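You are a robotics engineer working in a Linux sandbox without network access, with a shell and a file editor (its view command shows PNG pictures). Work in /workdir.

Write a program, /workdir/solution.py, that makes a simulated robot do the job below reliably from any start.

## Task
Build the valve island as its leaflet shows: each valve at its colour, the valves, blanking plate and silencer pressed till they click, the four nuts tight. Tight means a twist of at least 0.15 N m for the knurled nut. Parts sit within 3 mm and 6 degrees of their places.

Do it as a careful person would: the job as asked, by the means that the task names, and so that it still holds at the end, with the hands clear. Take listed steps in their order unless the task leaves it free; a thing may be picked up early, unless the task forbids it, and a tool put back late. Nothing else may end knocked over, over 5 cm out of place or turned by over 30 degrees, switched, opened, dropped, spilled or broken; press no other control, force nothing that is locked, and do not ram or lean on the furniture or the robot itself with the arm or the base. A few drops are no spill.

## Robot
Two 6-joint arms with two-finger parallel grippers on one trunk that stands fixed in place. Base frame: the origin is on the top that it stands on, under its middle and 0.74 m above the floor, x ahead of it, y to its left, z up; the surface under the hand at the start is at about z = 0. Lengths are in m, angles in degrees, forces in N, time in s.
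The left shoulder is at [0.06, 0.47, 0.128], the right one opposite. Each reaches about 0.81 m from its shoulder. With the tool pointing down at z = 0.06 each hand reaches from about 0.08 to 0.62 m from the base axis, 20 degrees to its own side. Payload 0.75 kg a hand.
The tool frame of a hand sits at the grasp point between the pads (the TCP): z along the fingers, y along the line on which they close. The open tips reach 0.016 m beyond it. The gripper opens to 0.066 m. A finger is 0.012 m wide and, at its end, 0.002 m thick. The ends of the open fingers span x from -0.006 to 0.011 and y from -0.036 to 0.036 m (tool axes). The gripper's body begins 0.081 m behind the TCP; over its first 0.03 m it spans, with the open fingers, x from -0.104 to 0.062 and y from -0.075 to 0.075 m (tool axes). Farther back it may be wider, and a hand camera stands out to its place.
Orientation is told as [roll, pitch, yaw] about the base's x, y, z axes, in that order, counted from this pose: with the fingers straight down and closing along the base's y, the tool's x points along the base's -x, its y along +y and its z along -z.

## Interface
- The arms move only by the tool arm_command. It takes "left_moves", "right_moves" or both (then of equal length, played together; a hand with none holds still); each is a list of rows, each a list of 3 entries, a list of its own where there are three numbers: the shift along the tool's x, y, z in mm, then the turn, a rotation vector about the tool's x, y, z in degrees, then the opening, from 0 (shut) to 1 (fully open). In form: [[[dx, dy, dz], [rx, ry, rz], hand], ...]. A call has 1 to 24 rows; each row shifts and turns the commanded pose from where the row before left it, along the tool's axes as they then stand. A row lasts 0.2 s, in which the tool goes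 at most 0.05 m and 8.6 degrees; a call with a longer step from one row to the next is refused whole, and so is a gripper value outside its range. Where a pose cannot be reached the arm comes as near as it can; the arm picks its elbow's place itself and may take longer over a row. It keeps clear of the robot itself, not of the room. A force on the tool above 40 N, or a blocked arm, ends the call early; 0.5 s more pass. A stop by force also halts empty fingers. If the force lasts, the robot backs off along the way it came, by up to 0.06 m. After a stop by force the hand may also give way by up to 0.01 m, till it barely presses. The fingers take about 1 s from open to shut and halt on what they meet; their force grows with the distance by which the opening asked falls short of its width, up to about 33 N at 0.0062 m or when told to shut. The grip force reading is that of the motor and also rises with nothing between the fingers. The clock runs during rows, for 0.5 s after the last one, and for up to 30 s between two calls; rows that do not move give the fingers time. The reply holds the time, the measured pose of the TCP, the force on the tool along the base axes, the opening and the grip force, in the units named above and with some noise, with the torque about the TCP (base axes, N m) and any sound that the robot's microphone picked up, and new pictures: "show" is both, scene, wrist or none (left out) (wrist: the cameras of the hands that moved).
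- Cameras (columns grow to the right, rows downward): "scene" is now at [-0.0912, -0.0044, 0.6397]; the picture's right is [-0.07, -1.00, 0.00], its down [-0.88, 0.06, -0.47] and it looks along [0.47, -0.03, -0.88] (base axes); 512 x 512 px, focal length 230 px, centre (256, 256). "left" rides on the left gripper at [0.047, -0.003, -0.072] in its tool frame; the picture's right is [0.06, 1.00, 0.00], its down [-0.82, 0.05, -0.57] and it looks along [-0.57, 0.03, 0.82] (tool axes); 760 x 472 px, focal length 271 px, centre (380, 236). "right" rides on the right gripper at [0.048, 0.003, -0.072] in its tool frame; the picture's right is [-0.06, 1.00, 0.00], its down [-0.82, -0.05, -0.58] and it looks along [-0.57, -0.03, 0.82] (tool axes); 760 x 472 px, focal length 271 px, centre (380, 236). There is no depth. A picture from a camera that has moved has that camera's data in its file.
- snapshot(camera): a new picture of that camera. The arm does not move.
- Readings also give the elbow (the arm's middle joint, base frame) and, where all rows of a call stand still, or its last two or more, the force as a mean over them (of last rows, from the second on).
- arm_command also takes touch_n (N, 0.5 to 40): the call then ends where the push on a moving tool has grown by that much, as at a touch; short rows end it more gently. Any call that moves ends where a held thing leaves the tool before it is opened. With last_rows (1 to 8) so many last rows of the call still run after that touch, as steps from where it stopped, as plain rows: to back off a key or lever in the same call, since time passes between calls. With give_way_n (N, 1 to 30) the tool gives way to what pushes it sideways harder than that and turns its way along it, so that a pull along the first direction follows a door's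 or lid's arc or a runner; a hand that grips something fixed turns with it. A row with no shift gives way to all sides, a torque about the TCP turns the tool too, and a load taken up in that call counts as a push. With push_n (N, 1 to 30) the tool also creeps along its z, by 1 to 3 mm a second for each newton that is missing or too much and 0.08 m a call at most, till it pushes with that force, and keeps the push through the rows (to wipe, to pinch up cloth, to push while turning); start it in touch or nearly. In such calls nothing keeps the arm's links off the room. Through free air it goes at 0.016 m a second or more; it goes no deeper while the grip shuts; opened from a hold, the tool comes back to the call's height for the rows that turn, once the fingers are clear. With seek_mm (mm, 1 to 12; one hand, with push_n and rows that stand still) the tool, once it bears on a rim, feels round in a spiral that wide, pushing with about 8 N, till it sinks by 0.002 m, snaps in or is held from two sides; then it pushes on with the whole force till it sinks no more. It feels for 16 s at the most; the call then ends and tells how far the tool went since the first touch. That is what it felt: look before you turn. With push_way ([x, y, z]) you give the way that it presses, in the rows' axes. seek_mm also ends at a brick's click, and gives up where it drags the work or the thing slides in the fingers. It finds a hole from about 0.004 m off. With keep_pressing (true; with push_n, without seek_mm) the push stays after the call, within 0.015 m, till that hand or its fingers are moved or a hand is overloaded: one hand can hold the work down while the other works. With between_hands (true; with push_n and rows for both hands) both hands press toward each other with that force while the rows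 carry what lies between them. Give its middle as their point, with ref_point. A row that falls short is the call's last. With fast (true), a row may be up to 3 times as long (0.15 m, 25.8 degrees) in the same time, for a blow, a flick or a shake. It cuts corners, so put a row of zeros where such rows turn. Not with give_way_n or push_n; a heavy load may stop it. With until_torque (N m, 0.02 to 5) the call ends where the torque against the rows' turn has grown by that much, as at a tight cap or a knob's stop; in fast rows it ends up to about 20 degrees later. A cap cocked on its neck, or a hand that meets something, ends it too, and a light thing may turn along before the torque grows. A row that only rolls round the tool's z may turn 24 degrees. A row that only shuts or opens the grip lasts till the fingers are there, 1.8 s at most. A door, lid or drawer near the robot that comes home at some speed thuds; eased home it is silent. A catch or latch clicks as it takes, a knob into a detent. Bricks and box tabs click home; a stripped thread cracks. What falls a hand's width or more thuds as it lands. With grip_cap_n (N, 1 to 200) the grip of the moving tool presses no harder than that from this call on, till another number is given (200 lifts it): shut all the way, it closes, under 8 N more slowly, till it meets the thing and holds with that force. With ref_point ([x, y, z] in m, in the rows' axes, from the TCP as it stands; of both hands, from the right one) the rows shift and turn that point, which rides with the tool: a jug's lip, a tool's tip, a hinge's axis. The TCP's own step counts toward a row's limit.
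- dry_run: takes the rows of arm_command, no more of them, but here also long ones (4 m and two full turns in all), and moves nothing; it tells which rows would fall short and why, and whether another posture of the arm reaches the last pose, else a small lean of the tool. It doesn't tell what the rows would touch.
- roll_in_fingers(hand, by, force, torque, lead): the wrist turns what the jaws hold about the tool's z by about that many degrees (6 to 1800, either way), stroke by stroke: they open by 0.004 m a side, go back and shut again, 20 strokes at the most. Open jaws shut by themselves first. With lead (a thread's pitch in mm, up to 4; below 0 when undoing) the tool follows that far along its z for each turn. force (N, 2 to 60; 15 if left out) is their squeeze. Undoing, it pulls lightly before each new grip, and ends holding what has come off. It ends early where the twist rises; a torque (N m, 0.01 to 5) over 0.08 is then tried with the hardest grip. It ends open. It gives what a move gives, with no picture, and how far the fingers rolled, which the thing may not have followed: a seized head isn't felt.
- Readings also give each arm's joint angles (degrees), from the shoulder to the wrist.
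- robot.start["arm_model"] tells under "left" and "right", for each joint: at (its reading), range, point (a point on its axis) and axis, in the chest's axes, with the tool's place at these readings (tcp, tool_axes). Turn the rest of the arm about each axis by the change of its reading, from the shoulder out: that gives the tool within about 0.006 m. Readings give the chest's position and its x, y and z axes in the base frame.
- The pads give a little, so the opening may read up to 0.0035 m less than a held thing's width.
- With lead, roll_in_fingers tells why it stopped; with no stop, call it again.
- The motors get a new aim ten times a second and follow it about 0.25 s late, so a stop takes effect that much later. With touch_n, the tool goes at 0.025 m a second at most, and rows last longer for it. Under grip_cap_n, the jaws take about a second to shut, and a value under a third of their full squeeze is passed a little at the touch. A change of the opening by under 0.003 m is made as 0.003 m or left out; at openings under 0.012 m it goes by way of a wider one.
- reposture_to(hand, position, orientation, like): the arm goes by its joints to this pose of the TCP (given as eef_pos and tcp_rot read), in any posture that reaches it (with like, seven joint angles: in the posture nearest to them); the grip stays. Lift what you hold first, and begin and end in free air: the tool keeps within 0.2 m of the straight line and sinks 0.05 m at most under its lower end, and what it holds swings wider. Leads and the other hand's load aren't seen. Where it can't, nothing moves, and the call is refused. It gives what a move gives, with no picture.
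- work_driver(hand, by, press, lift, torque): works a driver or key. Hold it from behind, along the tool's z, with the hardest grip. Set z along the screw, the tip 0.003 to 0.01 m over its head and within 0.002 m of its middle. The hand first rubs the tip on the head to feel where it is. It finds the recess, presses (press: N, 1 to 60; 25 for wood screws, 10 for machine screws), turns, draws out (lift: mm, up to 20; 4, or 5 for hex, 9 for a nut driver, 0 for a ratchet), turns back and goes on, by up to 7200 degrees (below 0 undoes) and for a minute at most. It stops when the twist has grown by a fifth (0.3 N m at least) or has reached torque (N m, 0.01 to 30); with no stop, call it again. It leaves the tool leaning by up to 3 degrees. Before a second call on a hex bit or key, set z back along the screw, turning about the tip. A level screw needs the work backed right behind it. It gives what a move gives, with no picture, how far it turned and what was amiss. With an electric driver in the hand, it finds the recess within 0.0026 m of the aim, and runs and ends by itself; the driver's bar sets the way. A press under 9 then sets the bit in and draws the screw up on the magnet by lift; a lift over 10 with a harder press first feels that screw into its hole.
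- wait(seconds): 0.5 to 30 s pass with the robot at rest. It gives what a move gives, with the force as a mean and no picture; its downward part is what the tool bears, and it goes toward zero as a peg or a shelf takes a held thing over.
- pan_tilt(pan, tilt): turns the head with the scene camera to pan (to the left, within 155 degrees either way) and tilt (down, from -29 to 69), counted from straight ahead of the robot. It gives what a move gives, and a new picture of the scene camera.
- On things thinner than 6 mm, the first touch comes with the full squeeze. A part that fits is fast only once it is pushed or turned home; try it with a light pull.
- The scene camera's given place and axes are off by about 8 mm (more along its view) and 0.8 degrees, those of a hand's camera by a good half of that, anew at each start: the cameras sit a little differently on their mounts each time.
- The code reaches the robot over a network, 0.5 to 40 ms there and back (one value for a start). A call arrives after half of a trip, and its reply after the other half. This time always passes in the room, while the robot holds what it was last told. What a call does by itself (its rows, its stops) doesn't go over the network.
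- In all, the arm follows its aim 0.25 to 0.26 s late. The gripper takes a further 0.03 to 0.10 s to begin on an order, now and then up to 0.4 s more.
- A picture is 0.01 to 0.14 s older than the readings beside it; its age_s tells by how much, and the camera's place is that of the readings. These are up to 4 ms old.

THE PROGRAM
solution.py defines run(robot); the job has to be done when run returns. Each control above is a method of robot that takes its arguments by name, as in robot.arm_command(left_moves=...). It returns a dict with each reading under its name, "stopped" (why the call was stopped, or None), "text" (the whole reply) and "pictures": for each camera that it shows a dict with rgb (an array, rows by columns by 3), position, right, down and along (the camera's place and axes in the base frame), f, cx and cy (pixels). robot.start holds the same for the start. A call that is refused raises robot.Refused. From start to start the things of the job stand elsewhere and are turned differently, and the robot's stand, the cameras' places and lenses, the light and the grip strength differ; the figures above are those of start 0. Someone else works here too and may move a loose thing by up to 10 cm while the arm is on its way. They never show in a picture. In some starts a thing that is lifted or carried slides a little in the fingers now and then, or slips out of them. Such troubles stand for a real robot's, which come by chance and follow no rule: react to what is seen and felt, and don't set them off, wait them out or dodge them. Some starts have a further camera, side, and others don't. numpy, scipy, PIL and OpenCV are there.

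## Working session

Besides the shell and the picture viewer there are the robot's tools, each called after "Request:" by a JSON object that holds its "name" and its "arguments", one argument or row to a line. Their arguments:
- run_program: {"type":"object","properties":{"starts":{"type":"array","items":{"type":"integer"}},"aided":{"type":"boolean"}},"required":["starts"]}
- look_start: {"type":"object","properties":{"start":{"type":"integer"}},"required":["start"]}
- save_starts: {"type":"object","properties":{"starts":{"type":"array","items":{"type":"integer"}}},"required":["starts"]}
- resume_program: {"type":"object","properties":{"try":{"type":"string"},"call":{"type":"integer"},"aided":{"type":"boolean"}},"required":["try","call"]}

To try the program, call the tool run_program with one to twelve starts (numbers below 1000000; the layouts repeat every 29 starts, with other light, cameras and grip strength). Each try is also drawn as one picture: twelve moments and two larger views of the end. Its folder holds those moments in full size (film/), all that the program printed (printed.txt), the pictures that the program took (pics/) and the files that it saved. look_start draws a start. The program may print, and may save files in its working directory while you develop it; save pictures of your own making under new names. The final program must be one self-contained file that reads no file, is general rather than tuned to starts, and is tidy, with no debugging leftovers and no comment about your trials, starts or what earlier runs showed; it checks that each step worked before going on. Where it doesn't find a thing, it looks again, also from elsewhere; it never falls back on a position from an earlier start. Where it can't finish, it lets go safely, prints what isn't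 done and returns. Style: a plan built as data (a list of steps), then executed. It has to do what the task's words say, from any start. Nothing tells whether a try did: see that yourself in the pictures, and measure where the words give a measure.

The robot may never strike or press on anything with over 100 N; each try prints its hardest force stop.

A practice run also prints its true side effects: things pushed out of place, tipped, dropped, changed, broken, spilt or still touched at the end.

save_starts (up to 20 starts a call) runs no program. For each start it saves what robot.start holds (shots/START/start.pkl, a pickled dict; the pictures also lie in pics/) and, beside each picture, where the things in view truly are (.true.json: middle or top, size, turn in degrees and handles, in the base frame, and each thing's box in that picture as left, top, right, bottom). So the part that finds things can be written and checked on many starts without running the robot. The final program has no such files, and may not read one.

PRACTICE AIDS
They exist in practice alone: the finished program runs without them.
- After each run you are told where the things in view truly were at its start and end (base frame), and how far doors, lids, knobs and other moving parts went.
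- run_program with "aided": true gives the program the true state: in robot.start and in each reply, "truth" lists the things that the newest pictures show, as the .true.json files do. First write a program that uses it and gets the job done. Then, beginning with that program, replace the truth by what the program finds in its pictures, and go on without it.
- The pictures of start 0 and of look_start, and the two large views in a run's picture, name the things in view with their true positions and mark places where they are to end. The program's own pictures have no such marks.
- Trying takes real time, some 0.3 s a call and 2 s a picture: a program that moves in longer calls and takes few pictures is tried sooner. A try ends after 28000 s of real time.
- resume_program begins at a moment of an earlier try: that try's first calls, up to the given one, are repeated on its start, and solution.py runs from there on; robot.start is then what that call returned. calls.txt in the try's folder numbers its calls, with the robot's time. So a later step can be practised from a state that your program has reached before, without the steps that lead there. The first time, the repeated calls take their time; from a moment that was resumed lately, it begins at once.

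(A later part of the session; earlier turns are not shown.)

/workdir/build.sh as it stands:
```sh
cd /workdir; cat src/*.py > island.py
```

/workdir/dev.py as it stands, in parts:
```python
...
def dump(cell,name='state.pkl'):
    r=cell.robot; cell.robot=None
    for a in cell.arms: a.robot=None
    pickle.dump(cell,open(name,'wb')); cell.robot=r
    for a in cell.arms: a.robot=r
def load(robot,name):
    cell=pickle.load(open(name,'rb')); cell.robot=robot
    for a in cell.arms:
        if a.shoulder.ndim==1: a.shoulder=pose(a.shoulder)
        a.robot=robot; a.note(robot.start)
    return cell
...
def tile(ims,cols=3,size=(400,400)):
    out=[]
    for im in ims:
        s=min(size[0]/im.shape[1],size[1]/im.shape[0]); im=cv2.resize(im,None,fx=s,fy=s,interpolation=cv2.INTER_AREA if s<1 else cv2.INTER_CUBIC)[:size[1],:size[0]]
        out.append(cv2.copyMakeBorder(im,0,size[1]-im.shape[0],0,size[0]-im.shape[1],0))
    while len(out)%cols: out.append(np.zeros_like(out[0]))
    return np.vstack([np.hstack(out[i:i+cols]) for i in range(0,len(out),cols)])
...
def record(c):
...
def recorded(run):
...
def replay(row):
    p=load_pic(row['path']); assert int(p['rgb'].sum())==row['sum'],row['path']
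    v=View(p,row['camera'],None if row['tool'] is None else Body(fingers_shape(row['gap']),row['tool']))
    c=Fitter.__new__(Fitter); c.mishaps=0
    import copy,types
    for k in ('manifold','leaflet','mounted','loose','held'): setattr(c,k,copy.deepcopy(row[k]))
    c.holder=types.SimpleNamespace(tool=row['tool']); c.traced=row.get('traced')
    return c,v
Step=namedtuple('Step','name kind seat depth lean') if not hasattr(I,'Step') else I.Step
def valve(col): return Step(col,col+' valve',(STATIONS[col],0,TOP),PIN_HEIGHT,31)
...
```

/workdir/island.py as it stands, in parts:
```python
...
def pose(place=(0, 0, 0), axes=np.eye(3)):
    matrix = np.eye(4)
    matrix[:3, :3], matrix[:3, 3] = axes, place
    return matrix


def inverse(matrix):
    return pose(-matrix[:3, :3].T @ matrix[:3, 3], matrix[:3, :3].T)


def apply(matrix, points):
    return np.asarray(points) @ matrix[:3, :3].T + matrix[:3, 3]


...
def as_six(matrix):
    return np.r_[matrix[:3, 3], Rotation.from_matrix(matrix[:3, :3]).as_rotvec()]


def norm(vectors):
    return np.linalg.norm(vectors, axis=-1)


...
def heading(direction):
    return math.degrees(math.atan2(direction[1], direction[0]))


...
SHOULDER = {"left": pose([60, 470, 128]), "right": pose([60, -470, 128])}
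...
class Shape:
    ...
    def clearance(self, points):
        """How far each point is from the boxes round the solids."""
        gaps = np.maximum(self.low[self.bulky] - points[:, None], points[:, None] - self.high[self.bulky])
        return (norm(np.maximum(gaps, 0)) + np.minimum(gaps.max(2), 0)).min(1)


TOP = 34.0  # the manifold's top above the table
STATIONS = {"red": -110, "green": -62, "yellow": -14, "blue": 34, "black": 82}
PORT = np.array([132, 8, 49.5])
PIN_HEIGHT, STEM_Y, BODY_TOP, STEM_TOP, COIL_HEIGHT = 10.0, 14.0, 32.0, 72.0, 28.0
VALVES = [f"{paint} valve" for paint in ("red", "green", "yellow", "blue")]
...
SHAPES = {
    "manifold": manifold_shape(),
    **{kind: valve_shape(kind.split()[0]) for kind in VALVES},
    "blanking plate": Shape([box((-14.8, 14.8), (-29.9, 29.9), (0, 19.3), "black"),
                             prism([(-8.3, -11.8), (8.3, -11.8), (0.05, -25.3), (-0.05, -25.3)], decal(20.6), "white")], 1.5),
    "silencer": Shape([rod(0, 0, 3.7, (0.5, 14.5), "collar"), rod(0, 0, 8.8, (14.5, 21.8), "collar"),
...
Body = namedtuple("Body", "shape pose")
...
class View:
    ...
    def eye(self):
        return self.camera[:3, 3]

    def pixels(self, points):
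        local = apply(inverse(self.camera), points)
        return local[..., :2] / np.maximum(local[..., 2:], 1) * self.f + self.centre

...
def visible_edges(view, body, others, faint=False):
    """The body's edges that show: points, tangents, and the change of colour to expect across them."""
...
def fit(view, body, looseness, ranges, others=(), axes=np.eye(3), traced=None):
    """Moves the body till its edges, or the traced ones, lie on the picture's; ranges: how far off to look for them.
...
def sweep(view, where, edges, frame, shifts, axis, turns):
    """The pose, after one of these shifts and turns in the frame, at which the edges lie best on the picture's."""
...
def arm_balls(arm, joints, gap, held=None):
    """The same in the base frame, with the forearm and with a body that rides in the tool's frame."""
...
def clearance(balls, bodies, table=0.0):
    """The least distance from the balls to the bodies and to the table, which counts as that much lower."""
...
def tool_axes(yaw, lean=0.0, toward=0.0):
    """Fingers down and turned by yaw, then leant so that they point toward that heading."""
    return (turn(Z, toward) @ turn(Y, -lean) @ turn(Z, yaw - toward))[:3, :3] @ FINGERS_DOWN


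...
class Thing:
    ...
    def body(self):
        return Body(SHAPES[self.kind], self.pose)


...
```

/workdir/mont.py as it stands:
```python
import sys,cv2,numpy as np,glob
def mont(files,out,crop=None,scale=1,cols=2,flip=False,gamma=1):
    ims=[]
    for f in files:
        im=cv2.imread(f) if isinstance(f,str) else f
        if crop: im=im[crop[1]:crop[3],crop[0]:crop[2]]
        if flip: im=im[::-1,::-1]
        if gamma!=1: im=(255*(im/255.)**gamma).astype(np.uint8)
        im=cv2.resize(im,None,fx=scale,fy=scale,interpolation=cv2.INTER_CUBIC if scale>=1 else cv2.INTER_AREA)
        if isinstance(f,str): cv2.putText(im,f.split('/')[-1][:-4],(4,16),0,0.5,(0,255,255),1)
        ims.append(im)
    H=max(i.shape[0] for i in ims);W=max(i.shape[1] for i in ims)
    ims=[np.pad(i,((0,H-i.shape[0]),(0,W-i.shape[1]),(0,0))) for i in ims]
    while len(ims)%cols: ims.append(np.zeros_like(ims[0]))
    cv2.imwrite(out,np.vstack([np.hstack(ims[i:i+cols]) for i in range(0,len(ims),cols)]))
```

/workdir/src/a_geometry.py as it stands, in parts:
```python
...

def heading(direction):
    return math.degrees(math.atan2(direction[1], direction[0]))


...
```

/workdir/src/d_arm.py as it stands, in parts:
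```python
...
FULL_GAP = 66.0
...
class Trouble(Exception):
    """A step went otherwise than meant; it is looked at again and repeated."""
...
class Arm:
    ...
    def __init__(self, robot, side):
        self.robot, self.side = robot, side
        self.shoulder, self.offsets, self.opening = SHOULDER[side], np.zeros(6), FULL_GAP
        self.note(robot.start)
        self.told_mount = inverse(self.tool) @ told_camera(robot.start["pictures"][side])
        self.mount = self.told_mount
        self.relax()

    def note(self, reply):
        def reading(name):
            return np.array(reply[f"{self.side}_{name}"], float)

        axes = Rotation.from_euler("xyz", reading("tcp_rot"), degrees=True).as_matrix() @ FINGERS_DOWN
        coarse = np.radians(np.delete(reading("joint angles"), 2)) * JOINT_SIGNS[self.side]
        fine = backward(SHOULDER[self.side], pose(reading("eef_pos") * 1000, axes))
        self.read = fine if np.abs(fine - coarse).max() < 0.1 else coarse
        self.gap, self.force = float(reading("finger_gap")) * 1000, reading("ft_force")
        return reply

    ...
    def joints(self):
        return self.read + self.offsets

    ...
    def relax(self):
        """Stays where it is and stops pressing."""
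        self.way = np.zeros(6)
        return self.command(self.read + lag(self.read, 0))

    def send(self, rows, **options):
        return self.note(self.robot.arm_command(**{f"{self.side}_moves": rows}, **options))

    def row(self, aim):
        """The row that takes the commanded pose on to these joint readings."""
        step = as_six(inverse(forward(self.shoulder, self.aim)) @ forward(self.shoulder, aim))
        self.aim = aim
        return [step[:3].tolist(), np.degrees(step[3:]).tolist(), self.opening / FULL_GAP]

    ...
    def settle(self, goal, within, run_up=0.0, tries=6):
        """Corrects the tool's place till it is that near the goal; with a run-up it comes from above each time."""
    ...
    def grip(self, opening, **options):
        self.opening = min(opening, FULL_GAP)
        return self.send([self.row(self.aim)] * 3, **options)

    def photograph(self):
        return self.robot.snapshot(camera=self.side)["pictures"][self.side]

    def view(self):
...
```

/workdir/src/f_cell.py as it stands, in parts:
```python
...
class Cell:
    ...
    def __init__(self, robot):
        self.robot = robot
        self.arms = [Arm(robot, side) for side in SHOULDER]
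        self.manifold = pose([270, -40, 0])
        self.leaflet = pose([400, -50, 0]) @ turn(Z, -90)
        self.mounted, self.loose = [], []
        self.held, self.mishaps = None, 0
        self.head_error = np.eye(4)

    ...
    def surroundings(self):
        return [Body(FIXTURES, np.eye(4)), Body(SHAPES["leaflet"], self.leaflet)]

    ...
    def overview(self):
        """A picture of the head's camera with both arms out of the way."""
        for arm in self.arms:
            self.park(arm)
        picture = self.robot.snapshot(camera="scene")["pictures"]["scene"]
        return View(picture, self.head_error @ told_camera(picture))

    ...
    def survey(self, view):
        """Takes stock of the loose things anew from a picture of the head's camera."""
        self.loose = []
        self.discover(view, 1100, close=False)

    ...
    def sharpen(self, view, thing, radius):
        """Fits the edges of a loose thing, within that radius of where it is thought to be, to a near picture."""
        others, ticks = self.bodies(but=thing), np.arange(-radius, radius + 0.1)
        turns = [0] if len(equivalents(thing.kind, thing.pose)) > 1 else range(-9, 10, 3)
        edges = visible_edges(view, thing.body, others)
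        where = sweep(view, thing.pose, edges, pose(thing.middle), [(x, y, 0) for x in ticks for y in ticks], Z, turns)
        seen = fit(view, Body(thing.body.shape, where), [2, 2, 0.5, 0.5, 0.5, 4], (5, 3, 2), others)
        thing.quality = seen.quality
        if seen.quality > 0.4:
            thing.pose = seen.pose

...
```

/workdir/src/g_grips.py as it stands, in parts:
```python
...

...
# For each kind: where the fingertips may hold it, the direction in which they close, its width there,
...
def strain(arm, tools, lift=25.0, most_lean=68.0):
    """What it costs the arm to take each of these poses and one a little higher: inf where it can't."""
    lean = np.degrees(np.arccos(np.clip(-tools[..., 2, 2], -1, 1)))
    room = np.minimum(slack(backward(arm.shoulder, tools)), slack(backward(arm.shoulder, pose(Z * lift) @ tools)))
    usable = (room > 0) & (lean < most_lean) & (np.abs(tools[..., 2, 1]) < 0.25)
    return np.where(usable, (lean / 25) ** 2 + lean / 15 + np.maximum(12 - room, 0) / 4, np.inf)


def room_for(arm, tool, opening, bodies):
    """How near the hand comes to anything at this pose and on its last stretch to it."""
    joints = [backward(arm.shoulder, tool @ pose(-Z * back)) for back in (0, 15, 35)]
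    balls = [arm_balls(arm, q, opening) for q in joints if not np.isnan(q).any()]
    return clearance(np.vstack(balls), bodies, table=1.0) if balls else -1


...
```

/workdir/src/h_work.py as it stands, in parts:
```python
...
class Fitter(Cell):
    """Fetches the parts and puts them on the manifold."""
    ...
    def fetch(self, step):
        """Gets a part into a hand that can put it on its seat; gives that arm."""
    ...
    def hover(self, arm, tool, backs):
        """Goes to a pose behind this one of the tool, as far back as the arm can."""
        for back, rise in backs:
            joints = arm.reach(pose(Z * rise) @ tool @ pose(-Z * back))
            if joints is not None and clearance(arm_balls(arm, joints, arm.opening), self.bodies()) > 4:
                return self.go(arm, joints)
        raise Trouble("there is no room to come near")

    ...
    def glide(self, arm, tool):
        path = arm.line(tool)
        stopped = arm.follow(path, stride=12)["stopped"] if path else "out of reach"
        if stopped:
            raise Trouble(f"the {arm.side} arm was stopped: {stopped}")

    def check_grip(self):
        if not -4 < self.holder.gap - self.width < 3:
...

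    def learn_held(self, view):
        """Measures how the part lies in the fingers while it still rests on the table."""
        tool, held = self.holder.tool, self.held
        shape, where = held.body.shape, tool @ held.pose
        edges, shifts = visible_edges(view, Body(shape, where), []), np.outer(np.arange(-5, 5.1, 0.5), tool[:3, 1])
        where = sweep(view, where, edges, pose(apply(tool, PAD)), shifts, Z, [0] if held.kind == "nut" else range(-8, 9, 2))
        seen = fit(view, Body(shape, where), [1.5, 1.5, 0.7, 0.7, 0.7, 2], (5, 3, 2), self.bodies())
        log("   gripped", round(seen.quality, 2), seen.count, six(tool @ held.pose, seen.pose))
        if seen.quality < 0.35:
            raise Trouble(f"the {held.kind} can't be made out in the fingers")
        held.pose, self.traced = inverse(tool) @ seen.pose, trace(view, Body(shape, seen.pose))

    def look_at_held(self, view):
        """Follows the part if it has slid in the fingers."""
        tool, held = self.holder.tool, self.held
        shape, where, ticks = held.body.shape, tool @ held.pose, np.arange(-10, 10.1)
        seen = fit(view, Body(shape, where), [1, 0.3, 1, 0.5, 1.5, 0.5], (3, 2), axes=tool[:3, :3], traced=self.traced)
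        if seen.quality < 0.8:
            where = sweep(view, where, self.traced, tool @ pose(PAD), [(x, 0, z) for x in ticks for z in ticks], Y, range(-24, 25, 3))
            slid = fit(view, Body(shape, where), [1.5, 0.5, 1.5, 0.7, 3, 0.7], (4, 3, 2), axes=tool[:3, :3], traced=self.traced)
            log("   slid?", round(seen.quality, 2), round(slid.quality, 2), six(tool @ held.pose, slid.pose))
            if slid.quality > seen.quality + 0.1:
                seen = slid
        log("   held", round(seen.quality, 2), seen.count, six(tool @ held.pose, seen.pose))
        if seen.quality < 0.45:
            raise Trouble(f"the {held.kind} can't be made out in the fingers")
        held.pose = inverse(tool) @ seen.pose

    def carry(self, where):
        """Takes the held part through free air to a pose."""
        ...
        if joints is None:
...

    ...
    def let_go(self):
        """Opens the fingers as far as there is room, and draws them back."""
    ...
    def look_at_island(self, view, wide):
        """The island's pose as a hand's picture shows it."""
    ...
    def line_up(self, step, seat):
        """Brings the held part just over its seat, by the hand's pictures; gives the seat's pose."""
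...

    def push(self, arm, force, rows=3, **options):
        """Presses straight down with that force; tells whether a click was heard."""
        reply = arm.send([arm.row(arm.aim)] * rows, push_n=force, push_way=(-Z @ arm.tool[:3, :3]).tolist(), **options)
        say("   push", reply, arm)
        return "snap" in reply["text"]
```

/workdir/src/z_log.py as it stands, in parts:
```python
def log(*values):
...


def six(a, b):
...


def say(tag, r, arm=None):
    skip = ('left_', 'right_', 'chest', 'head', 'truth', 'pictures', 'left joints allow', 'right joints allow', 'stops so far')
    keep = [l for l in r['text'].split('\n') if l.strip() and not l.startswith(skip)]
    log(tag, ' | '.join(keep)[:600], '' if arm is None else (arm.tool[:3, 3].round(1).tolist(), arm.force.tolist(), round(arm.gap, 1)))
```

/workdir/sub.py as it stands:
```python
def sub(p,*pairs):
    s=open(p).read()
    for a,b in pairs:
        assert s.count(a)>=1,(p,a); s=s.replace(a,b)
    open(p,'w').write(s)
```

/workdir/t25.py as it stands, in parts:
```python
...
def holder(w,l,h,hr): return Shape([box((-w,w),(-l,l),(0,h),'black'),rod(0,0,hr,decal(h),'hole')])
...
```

```bash
cd /workdir && cat runs/034_start23/out.txt | cut -c1-200
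```

```text
-140.6 M 0.01 yaw -162.0 [0.234, -0.039] [238.4 -33.5 117.2] 21.7 
-135.6 M 0.06 yaw -167.0 [0.234, -0.039] [238.6 -33.5 117.2] 21.7 
-130.6 M 0.05 yaw -172.0 [0.234, -0.039] [238.7 -33.6 117.1] 21.7 
-125.7 M 0.04 yaw -176.0 [0.234, -0.039] [238.9 -33.7 117. ] 21.7 
-120.4 M 0.06 yaw 178.0 [0.234, -0.039] [239.1 -33.7 117.2] 21.7 
-115.5 M 0.09 yaw 174.0 [0.234, -0.039] [239.3 -33.8 117.1] 21.7 
-110.8 M 0.1 yaw 169.0 [0.234, -0.039] [239.2 -33.9 117.2] 21.7 
-105.7 M 0.1 yaw 164.0 [0.234, -0.039] [239.1 -33.9 117.4] 21.7 
-101.2 M 0.12 yaw 162.0 [0.234, -0.039] [239.7 -34.  116.9] 21.6 
-96.5 M 0.18 yaw 160.0 [0.234, -0.039] [240.1 -33.9 117.1] 21.6 
-92.1 M 0.3 yaw 158.0 [0.234, -0.039] [240.1 -33.9 117.2] 21.6 
-87.6 M 0.38 yaw 155.0 [0.234, -0.039] [240.5 -33.9 117.4] 21.6 
-82.6 M 0.43 yaw 153.0 [0.233, -0.039] [240.8 -34.  117.7] 21.6 
-77.8 M 0.46 yaw 152.0 [0.233, -0.039] [241.9 -34.4 117.7] 21.8 
-72.1 M 0.34 yaw 152.0 [0.234, -0.039] [242.3 -34.9 117.6] 22.0 
-66.6 M 0.28 yaw 152.0 [0.233, -0.039] [240.9 -34.9 118.4] 21.8 
-61.2 M 0.17 yaw 152.0 [0.233, -0.039] [240.8 -35.4 118.4] 21.6 
-56.9 M 0.26 yaw 152.0 [0.233, -0.039] [239.9 -35.7 118.9] 21.6 
-52.6 M 0.4 yaw 151.0 [0.233, -0.039] [239.9 -36.  118.7] 21.6 
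-47.5 M 0.36 yaw 151.0 [0.234, -0.039] [239.7 -36.1 118.6] 21.8 
-41.6 M 0.28 yaw 151.0 [0.234, -0.039] [238.8 -35.9 118.4] 21.8 
-41.6 M 0.24 yaw 151.0 [0.234, -0.039] [238.8 -35.9 118.4] 21.8 
-41.2 M 0.03 yaw 151.0 [0.234, -0.039] [239.  -36.2 118.3] 30.9 
```

```bash
cd /workdir && python - <<'EOF'
from sub import sub
sub('src/d_arm.py',
('''        self.shoulder, self.offsets, self.opening = SHOULDER[side], np.zeros(6), FULL_GAP
''','''        self.shoulder, self.offsets, self.opening = SHOULDER[side], np.zeros(6), FULL_GAP
        self.clicks = 0
'''),
('''        self.gap, self.force = float(reading("finger_gap")) * 1000, reading("ft_force")
''','''        self.gap, self.twist = float(reading("finger_gap")) * 1000, -reading("moment") @ axes[:, 2]
        self.clicks += "snap" in reply["text"]
        hear(reply, self)
'''),
('''    def photograph(self):
        return self.robot.snapshot(camera=self.side)["pictures"][self.side]
''','''    def push(self, force, seconds, **options):
        """Presses straight down with that force, then stops pressing."""
        way = (-Z @ self.tool[:3, :3]).tolist()
        reply = self.send([self.row(self.aim)] * round(5 * seconds), push_n=force, push_way=way, **options)
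        say("   push", reply, self)
        self.relax()

    def roll(self, degrees, **options):
        """Turns the last joint alone."""
        count = max(1, math.ceil(abs(degrees) / 23))
        self.aim = self.aim + np.eye(6)[5] * math.radians(degrees)
        return self.send([[[0, 0, 0], [0, 0, degrees / count], self.opening / FULL_GAP]] * count, **options)

    def photograph(self):
        return self.robot.snapshot(camera=self.side)["pictures"][self.side]
'''))
sub('src/z_log.py',("(arm.tool[:3, 3].round(1).tolist(), arm.force.tolist(), round(arm.gap, 1)))","(arm.tool[:3, 3].round(1).tolist(), r[arm.side + '_ft_force'], round(arm.gap, 1)))\n\n\ndef hear(r, arm):\n    if 'heard' in r['text'] or r.get('stopped'):\n        say('   !', r, arm)"))
s=open('src/h_work.py').read()
s=s[:s.index('    def push(self, arm')].rstrip()+'\n'
open('src/h_work.py','w').write(s)
open('src/i_mount.py','w').write('''

# ---------------------------------------------------------------- mounting

# Where the fingertips press on a part that has not clicked yet, and how far apart they are for that.
PRESS_POINTS = {**{kind: ((0, 8, 31.5), 16) for kind in VALVES},
                "blanking plate": ((0, 0, 19.5), 14), "silencer": ((0, 0, 53.5), 0)}
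PITCH, TIGHT = 1.25, 0.3  # of the stems' thread; the twist in N m to which a nut is done up


class Builder(Fitter):
    """Puts the parts on the manifold and makes them fast."""

    def mount(self, step):
        arm = self.fetch(step)
        seats = self.seats(step)
        tools = np.array(seats) @ inverse(self.held.pose)
        cramped = [room_for(arm, tool, self.width + 8, self.bodies()) < 1.5 for tool in tools]
        seat = seats[np.argmin(strain(arm, tools, step.depth + 12) + 50 * np.array(cramped))]
        self.carry(pose(Z * (step.depth + 22)) @ seat)
        arm.clicks = 0
        for attempt in range(4):
            seat = self.line_up(step, seat)
            if self.lower(step, seat, feel=attempt > 0):
                return step.finish(self, step, seat)
            self.glide(arm, pose(Z * 12) @ arm.tool)
        raise Trouble("the part doesn't go onto its seat")

    def height(self, seat):
        return (inverse(seat) @ self.holder.tool @ self.held.pose)[2, 3]

    def lower(self, step, seat, feel):
        """Lets the part down gently till it bears; tells whether it has gone as deep as it goes without force."""
        for _ in range(4):
            before = self.height(seat)
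            self.holder.push(5, 1.2 + (before - step.rest) / 15)
            log("   lowered", six(seat, self.holder.tool @ self.held.pose))
            if self.height(seat) < step.rest + 2 or self.height(seat) > before - 1.5:
                break
        if feel and self.height(seat) > step.rest + 2:
            self.holder.push(10, 1, seek_mm=4)
            log("   felt", six(seat, self.holder.tool @ self.held.pose))
        self.check_grip()
        return self.height(seat) < step.rest + 2

    def leave(self, step, seat):
        """Lets go of the part and makes sure by a picture that it sits in its place."""
        self.let_go()
        if not self.sits(self.holder.view(), step):
            raise Trouble("the part doesn't sit in its place")
        self.mounted.append(step)

    def sits(self, view, step):
        seat = self.look_at_island(view, wide=True) @ pose(step.seat)
        seen = fit(view, Body(SHAPES[step.kind], seat), [1, 1, 1, 1, 1, 3], (6, 4, 3, 2), [self.island])
        miss = as_six(inverse(seat) @ seen.pose)
        log("   sits", round(seen.quality, 2), seen.count, six(seat, seen.pose))
        return seen.quality > 0.35 and norm(miss[:2]) < 2.5 and norm(miss[3:]) < 0.09

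    def click_home(self, step, seat):
        arm = self.holder
        if not arm.clicks:
            arm.push(30, 2)
        log("   pressed", six(seat, arm.tool @ self.held.pose))
        self.leave(step, seat)
        for _ in range(3):
            if not arm.clicks:
                arm = self.press_on(step)
        if not arm.clicks:
            self.faults.append(f"{step.name}: no click was heard")

    def press_on(self, step):
        """Presses on a mounted part with the fingertips; gives the arm that did."""
        point, opening = PRESS_POINTS[step.kind]
        tips, bodies, ways = apply(self.manifold, np.add(step.seat, point)), self.bodies(), []
        for yaw, lean, arm in itertools.product((0, 180), (0, 10, 20, 30), self.arms):
            axes = tool_axes(heading(self.manifold[:3, 1]) + yaw, lean, heading(tips - arm.shoulder[:3, 3]))
            tool = pose(tips + 6 * Z - axes @ TIPS, axes)
            if np.isfinite(strain(arm, tool)) and room_for(arm, tool, opening, bodies) > 1:
                ways.append((float(strain(arm, tool)), arm, tool))
        if not ways:
            raise Trouble("no hand can press on the part")
        _, arm, tool = min(ways, key=lambda way: way[0])
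        arm.grip(opening)
        self.hover(arm, tool, [(0, 45), (0, 25)])
        tool = self.look_at_island(arm.view(), wide=True) @ inverse(self.manifold) @ tool
        self.glide(arm, pose(Z * 6) @ tool)
        arm.settle(tool, 1.0, run_up=6)
        arm.clicks = 0
        arm.push(5, 1.2)
        arm.push(30, 3)
        self.glide(arm, pose(Z * 25) @ arm.tool)
        return arm

    def wrist_room(self, arm):
        """The least and the greatest angle of the last joint, in degrees, between which the hand can turn here."""
        bodies, here = self.surroundings(), math.degrees(arm.joints[5])
        ends = []
        for way in (-5, 5):
            end = here
            while abs(end + way) < 158 and clearance(arm_balls(arm, np.r_[arm.joints[:5], math.radians(end + way)], 32), bodies) > 15:
                end += way
            ends.append(end)
        return ends

    def screw_tight(self, step, seat):
        arm, turns = self.holder, 0.0
        start, (least, most) = arm.tool[2, 3], self.wrist_room(self.holder)
        if most - least < 70:
            raise Trouble("the hand has no room to turn the nut")
        while turns < step.rest / PITCH + 3:
            before = math.degrees(arm.joints[5])
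            lagging = arm.tool[2, 3] > start - PITCH * turns - 0.5
            if most - before > 20:
                stopped = arm.roll(most - before, until_torque=0.12, **({"push_n": 3} if lagging else {}))["stopped"]
                turns += (math.degrees(arm.joints[5]) - before) / 360
                log("   stroke", round(turns, 2), round(arm.twist, 2), (arm.tool[:3, 3] - seat[:3, 3]).round(1))
                arm.relax()
                self.check_grip()
                if stopped or arm.twist > 0.12:
                    if math.degrees(arm.joints[5]) > most - 65:
                        self.regrip(max(least, most - 100))
                    if self.tighten():
                        break
            self.regrip(least)
        else:
            raise Trouble("the nut turns without getting tight")
        self.leave(step, seat)

    def regrip(self, degrees):
        arm = self.holder
        arm.grip(self.width + 8)
        arm.roll(degrees - math.degrees(arm.joints[5]))
        arm.grip(0)
        self.check_grip()

    def tighten(self):
        """Turns on in small steps till the nut is tight, or the fingers slip on a nearly as great twist."""
        twists = [0.0]
        while len(twists) < 12 and twists[-1] < TIGHT and (max(twists) < 0.22 or twists[-1] > max(twists) - 0.03):
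            self.holder.roll(6)
            twists.append(self.holder.twist)
        log("   twists", np.round(twists, 2))
        return max(twists) >= 0.22

    def recover(self):
        """Frees the hands after a trouble and takes stock of the table anew."""
        self.mishaps += 1
        if self.held:
            self.set_aside()
        for arm in self.arms:
            arm.relax()
        view = self.overview()
        self.find_manifold_again(view)
        self.survey(view)
''')
open('src/j_run.py','w').write('''

# ---------------------------------------------------------------- the plan

# seat: the part's place on the manifold; depth: how far above it the part begins to engage; rest: how far above it
# the part stops without force; lean: how far the hand may lean there; after: the step that it stands on.
Step = namedtuple("Step", "name kind seat depth rest lean finish after")
COLOURS = ("red", "green", "yellow", "blue")
PLAN = [
    *(Step(f"{c} valve", f"{c} valve", (STATIONS[c], 0, TOP), PIN_HEIGHT, 2, 31, Builder.click_home, None)
      for c in COLOURS),
    Step("silencer", "silencer", (*PORT[:2], PORT[2] - 14.5), 14, 4, 61, Builder.click_home, None),
    Step("blanking plate", "blanking plate", (STATIONS["black"], 0, TOP), PIN_HEIGHT, 2, 31, Builder.click_home, None),
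    *(Step(f"{c} coil", "coil", (STATIONS[c], STEM_Y, TOP + BODY_TOP), STEM_TOP - BODY_TOP, 0, 31, Builder.leave,
           f"{c} valve") for c in COLOURS),
    *(Step(f"{c} nut", "nut", (STATIONS[c], STEM_Y, TOP + BODY_TOP + COIL_HEIGHT), 12, 8, 1, Builder.screw_tight,
           f"{c} coil") for c in COLOURS),
]
''')
sub('src/g_grips.py',("PAD = np.array([0, 0, 11.5])  # the middle of the fingertips in the tool's frame","PAD, TIPS = np.array([0, 0, 11.5]), np.array([2.2, 0, 15.7])  # in the tool's frame: where the fingers hold, and end"))
sub('src/f_cell.py',("        self.mounted, self.loose = [], []","        self.mounted, self.loose, self.faults = [], [], []"))
s=open('dev.py').read()
s=s[:s.index("Step=namedtuple(")]+'''STEP={s.name:s for s in PLAN}
def fitter(robot,path):
    c=pickle.load(open(path,'rb')); c.__class__=Builder; c.faults=getattr(c,'faults',[]); c.robot=robot
    for a in c.arms:
        if a.shoulder.ndim==1: a.shoulder=pose(a.shoulder)
        a.clicks=0; a.robot=robot; a.note(robot.start)
    record(c); return c
def mark(c,name):
    dump(c,name+'.pkl'); log('MARK',name,c.robot.wait(seconds=.5)['time_s'])
'''
s=s.replace('c=Fitter.__new__(Fitter)','c=Builder.__new__(Builder)')
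open('dev.py','w').write(s)
EOF
sh build.sh; cat > solution.py <<'EOF'
import sys; sys.path.insert(0,'/workdir')
from dev import *
def run(robot):
    c=fitter(robot,'/workdir/runs/029_start23/state0.pkl')
    for step in PLAN:
        log('STEP',step.name); t=time.process_time(); c.mount(step); log('cpu',round(time.process_time()-t)); mark(c,step.name.replace(' ','_'))
EOF
cat > show.sh <<'EOF'
grep -v "#view\|  miss\|slid?" /workdir/runs/$1/out.txt | sed 's/np.float64//g; s/  */ /g; s/time_s: //; s/; the commanded pose is now the measured one//' | cut -c1-260
EOF
```

```text
(no output)
```

Request:
{"name": "resume_program", "arguments": {
  "try": "029_start23",
  "call": 54,
  "aided": true
}}

```text
start 23: the program crashed; ended at 240 s after 77 calls; force stops 0; side effects: vi valve yellow is still touched; picture: runs/035_start23/film.png
truly, at the start (base frame, m): valve manifold middle [0.204, -0.091, 0.025], turned -103.0 degrees; solenoid coil middle [0.393, -0.16, 0.014], turned 45.0 degrees; solenoid coil middle [0.29, -0.352, 0.014], turned -27.0 degrees; solenoid coil middle [0.333, -0.277, 0.014], turned 70.0 degrees; solenoid coil middle [0.054, -0.176, 0.014], turned 89.0 degrees; red valve middle [0.295, 0.29, 0.036], turned -83.0 degrees; knurled nut middle [0.344, 0.137, 0.007], turned -50.0 degrees; green valve middle [0.338, 0.044, 0.036], turned -105.0 degrees; knurled nut middle [0.377, 0.194, 0.007], turned 81.0 degrees; yellow valve middle [0.087, 0.231, 0.015], turned 129.0 degrees; knurled nut middle [0.497, 0.267, 0.007], turned 114.0 degrees; blue valve middle [0.197, 0.258, 0.015], turned -166.0 degrees; knurled nut middle [0.296, 0.403, 0.007], turned 147.0 degrees; silencer middle [0.417, -0.486, 0.009], turned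 167.0 degrees; blanking plate middle [0.462, -0.318, 0.01], turned -22.0 degrees; valve island leaflet middle [0.627, -0.026, 0.133], turned -87.0 degrees
truly, at the end (base frame, m): valve manifold middle [0.204, -0.091, 0.025], turned -103.0 degrees; solenoid coil middle [0.393, -0.16, 0.014], turned 45.0 degrees; solenoid coil middle [0.29, -0.352, 0.014], turned -27.0 degrees; solenoid coil middle [0.333, -0.277, 0.014], turned 70.0 degrees; solenoid coil middle [0.054, -0.176, 0.014], turned 89.0 degrees; red valve middle [0.232, 0.011, 0.07], turned -103.0 degrees; knurled nut middle [0.344, 0.137, 0.007], turned -50.0 degrees; green valve middle [0.221, -0.036, 0.07], turned -103.0 degrees; knurled nut middle [0.377, 0.194, 0.007], turned 81.0 degrees; yellow valve middle [0.088, 0.234, 0.015], turned 63.0 degrees; knurled nut middle [0.497, 0.267, 0.007], turned 114.0 degrees; blue valve middle [0.197, 0.258, 0.015], turned -166.0 degrees; knurled nut middle [0.296, 0.403, 0.007], turned 147.0 degrees; silencer middle [0.417, -0.486, 0.009], turned 167.0 degrees; blanking plate middle [0.462, -0.318, 0.01], turned -22.0 degrees; silencer holder middle [0.38, -0.405, 0.009], turned -90.0 degrees
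Traceback (most recent call last):
  File "solution.py", line 6, in run
    log('STEP',step.name); t=time.process_time(); c.mount(step); log('cpu',round(time.process_time()-t)); mark(c,step.name.replace(' ','_'))
                                                  ~~~~~~~^^^^^^
  File "/workdir/island.py", line 1451, in mount
    arm = self.fetch(step)
  File "/workdir/island.py", line 1289, in fetch
    self.take(thing, way)
    ~~~~~~~~~^^^^^^^^^^^^
  File "/workdir/island.py", line 1336, in take
    self.learn_held(arm.view())
    ~~~~~~~~~~~~~~~^^^^^^^^^^^^
  File "/workdir/island.py", line 1359, in learn_held
    raise Trouble(f"the {held.kind} can't be made out in the fingers")
island.Trouble: the yellow valve can't be made out in the fingers
```

```bash
cd /workdir && sh show.sh 035_start23 | grep -v " held\| island" | tail -70
```

```text
STEP red valve
move red valve [295. 292. 36.] left 0.0 30 lean 0 None
 identify [295. 292. 0.] [('red valve', 0.77, (0.73)), ('red valve', 0.68, (0.19)), ('silencer', 0.63, (0.36))]
 near 0.71 [ 0.38 -0.5 -0.63 -0.46 0.35 -0.01]
 gripped 0.76 152 [ 0.33 -0.08 0.1 0.04 0.08 0.15]
 rel [ 0.11 -1.7 17.94 -0.45 0.09 -0.26]
 rel [-0.09 -0.41 -0.78 -0.21 0.07 0.04]
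 push 165.6 ([234.1, 14.2, 67.6], [-0.5, 1.4, 4.5], 29.3)
 lowered [-0.36 0.47 0.77 -0.01 -0.23 0.14]
 ! 168.9 | heard: snap ([234.0, 14.1, 65.6], [-2.8, 11.0, 33.0], 29.4)
 push 168.9 | heard: snap ([234.0, 14.1, 65.6], [-2.8, 11.0, 33.0], 29.4)
 pressed [ 0.49 1.09 -1.31 0.88 -1.54 0.24]
 sits 0.71 77 [ 0.17 -0.2 -0.9 -0.16 0.15 -0.86]
cpu 2
MARK red_valve 175.9
STEP green valve
move green valve [340. 48. 36.] left 3.9 30 lean 15 None
 identify [340. 48. 0.] [('green valve', 0.73, (0.62)), ('green valve', 0.73, (0.62)), ('silencer', 0.71, (0.5))]
 near 0.68 [ 0.14 0.11 -0.22 0.06 0.07 0.24]
 gripped 0.62 81 [ 0.22 -0.52 -0.14 -0.55 0.04 -0.1 ]
 rel [ 0.44 -4.01 15.83 -0.65 0.14 -0.32]
 rel [-0.05 -0.28 0.21 0.83 0.13 -0.17]
 push 199.2 ([222.6, -32.9, 74.4], [0.1, -4.2, 7.3], 29.3)
 lowered [ 1.16 0.49 7.48 1.32 -0.83 -0.15]
 push 202.0 ([222.6, -32.8, 74.4], [0.7, -2.9, 4.9], 29.3)
 lowered [ 0.43 0.34 7.51 1.42 -0.93 -0.18]
 rel [-1.25 -0.61 2.07 1.26 -0.42 0.1 ]
 rel [-0.49 0.17 0.41 -0.45 0.03 -0.15]
 push 211.4 ([222.9, -32.3, 74.3], [-0.7, 2.0, 5.7], 29.3)
 lowered [ 0.39 0.68 7.2 0.33 -0.94 -0.24]
 push 214.2 ([222.7, -32.2, 68.1], [-0.7, -1.0, 10.0], 29.3)
 lowered [ 0.42 0.67 1.05 0.72 -1.33 -0.06]
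 ! 217.5 | heard: snap ([222.3, -32.3, 65.5], [-5.7, 12.6, 31.5], 29.5)
 push 217.5 | heard: snap ([222.3, -32.3, 65.5], [-5.7, 12.6, 31.5], 29.5)
 pressed [ 0.96 1.3 -1.51 2. -2.38 -0.31]
 sits 0.72 38 [-0.05 0.6 0.02 -0.48 0.13 0.18]
cpu 3
MARK green_valve 223.8
STEP yellow valve
move yellow valve [ 90. 233. 15.] left 21.3 9 lean 30 [120. 100. 0.]
 identify [ 90. 233. 0.] [('yellow valve', 0.78, (0.77)), ('silencer', 0.69, (0.38)), ('silencer', 0.64, (0.27))]
 near 0.75 [ 0.58 0.29 0.65 0.05 -0.17 -0.07]
 gripped 0.22 68 [-0.16 1.38 -2.26 4.51 -0.41 -0.19]
```

```bash
cd /workdir && cat > last.py <<'EOF'
from dev import *
run=sys.argv[1]; rows=recorded('runs/'+run); idx=[int(a) for a in sys.argv[2:]]; ims=[]
for i in idx:
    c,v=replay(rows[i]); bodies=[t.body for t in c.loose]+[c.island]
    if c.held: bodies.append(Body(c.held.body.shape,rows[i]['tool']@c.held.pose))
    im=np.ascontiguousarray((255*(v.rgb[...,::-1]/255.)**.75).astype(np.uint8)); im=cv2.resize(im,None,fx=2,fy=2,interpolation=cv2.INTER_CUBIC)
    for b in bodies:
        e=visible_edges(v,b,[o for o in bodies if o is not b])
        for p in v.pixels(apply(b.pose,e.points)): cv2.circle(im,tuple(np.round(p*2+.5).astype(int)),1,(255,0,255),-1)
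    if rows[i]['side']!='scene': im=im[:900,260:1260]
    cv2.putText(im,str(i%len(rows)),(5,30),0,1,(0,255,255),2); ims.append(im)
n=len(ims); cv2.imwrite('v/a.png',tile(ims,min(n,3),(660,600) if n>2 else (800,720)))
EOF
python last.py 035_start23 -3 -2 -1
```

```text
(no output)
```

View /workdir/v/a.png

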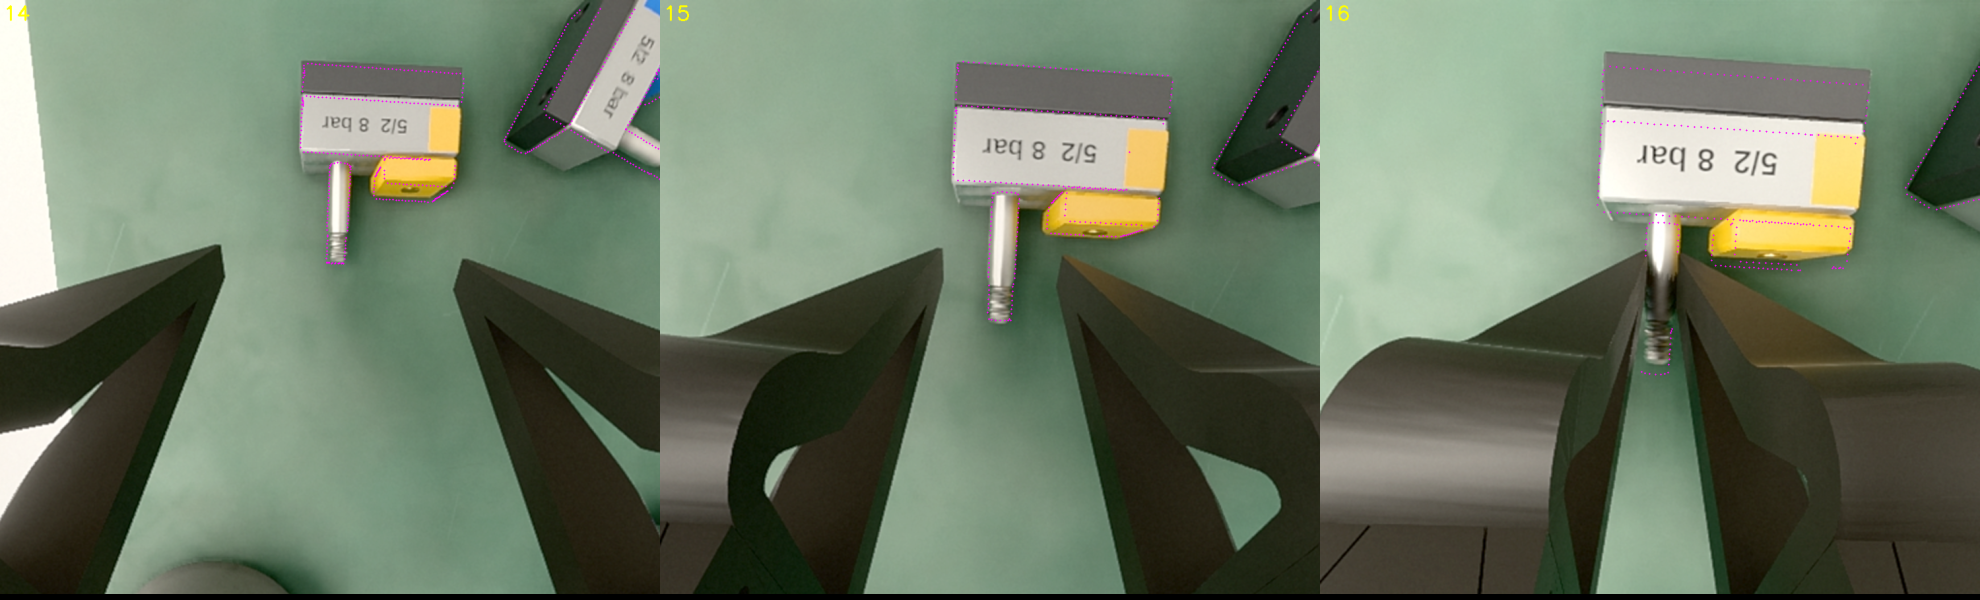

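```bash
cd /workdir && python - <<'EOF'
from sub import sub
sub('src/h_work.py',
('''        edges, shifts = visible_edges(view, Body(shape, where), []), np.outer(np.arange(-5, 5.1, 0.5), tool[:3, 1])
        where = sweep(view, where, edges, pose(apply(tool, PAD)), shifts, Z, [0] if held.kind == "nut" else range(-8, 9, 2))
''','''        edges, shifts = visible_edges(view, Body(shape, where), []), lattice(5, 0.7, X, Y)
        where = sweep(view, where, edges, pose(apply(tool, PAD)), shifts, Z, [0] if held.kind == "nut" else range(-8, 9, 2))
'''),
("        shape, where, ticks = held.body.shape, tool @ held.pose, np.arange(-10, 10.1)","        shape, where = held.body.shape, tool @ held.pose"),
("[(x, 0, z) for x in ticks for z in ticks]","lattice(10, 1, X, Z)"))
sub('src/f_cell.py',("        others, ticks = self.bodies(but=thing), np.arange(-radius, radius + 0.1)","        others = self.bodies(but=thing)"),
("[(x, y, 0) for x in ticks for y in ticks]","lattice(radius, 1, X, Y)"))
sub('src/a_geometry.py',('''def heading(direction):''','''def lattice(radius, spacing, u, v):
    """Shifts along two directions that fill a square."""
    ticks = np.arange(-(radius // spacing), radius // spacing + 1) * spacing
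    return np.array([a * u + b * v for a in ticks for b in ticks])


def heading(direction):'''))
sub('src/i_mount.py',('''        for attempt in range(4):
            seat = self.line_up(step, seat)
            if self.lower(step, seat, feel=attempt > 0):''','''        for attempt in range(4):
            seat = self.line_up(step, seat)
            if self.lower(step, seat, feel=attempt > 0):'''))
EOF
sh build.sh; cat > from.sh <<'EOF'
# usage: from.sh RUN MARK [last step]  -> writes solution.py that goes on after that mark
R=/workdir/runs/$1; T=$(grep "MARK $2 " $R/out.txt | awk '{print $3}'); grep " $T s wait" $R/calls.txt
cat > /workdir/solution.py <<E
import sys; sys.path.insert(0,'/workdir')
from dev import *
def run(robot):
    c=fitter(robot,'$R/$2.pkl'); c.mounted=[STEP[s.name] for s in c.mounted]
    for step in PLAN:
        if step not in c.mounted:
            log('STEP',step.name); c.mount(step); mark(c,step.name.replace(' ','_'))
        if step.name=='$3': break
E
EOF
sh from.sh 035_start23 green_valve
```

```text
121 223.8 s wait
```

```bash
cd /workdir && ls && wc -l src/*.py && cat solution.py
```

```text
__pycache__
base.py
build.sh
closeviews.pkl
dev.py
from.sh
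island.py
kin.py
last.py
metro.pkl
mont.py
pics
plot.py
refine.py
runs
shots
show.sh
sight.pkl
solution.py
src
start0
sub.py
t1.py
t10.py
t11.py
t12.py
t13.py
t14.py
t15.py
t16.py
t17.py
t18.py
t19.py
t2.py
t20.py
t21.py
t22.py
t23.py
t24.py
t25.py
t26.py
t27.py
t28.py
t29.py
t3.py
t30.py
t31.py
t32.py
t33.py
t34.py
t35.py
t36.py
t37.py
t38.py
t4.py
t5.py
t6.py
t7.py
t8.py
t9.py
v
wide.pkl
wide0.pkl
  132 src/a_geometry.py
  212 src/b_shapes.py
  293 src/c_vision.py
  202 src/d_arm.py
   82 src/e_room.py
  201 src/f_cell.py
  135 src/g_grips.py
  185 src/h_work.py
  155 src/i_mount.py
   18 src/j_run.py
   21 src/z_log.py
 1636 total
import sys; sys.path.insert(0,'/workdir')
from dev import *
def run(robot):
    c=fitter(robot,'/workdir/runs/035_start23/green_valve.pkl'); c.mounted=[STEP[s.name] for s in c.mounted]
    for step in PLAN:
        if step not in c.mounted:
            log('STEP',step.name); c.mount(step); mark(c,step.name.replace(' ','_'))
        if step.name=='': break
```

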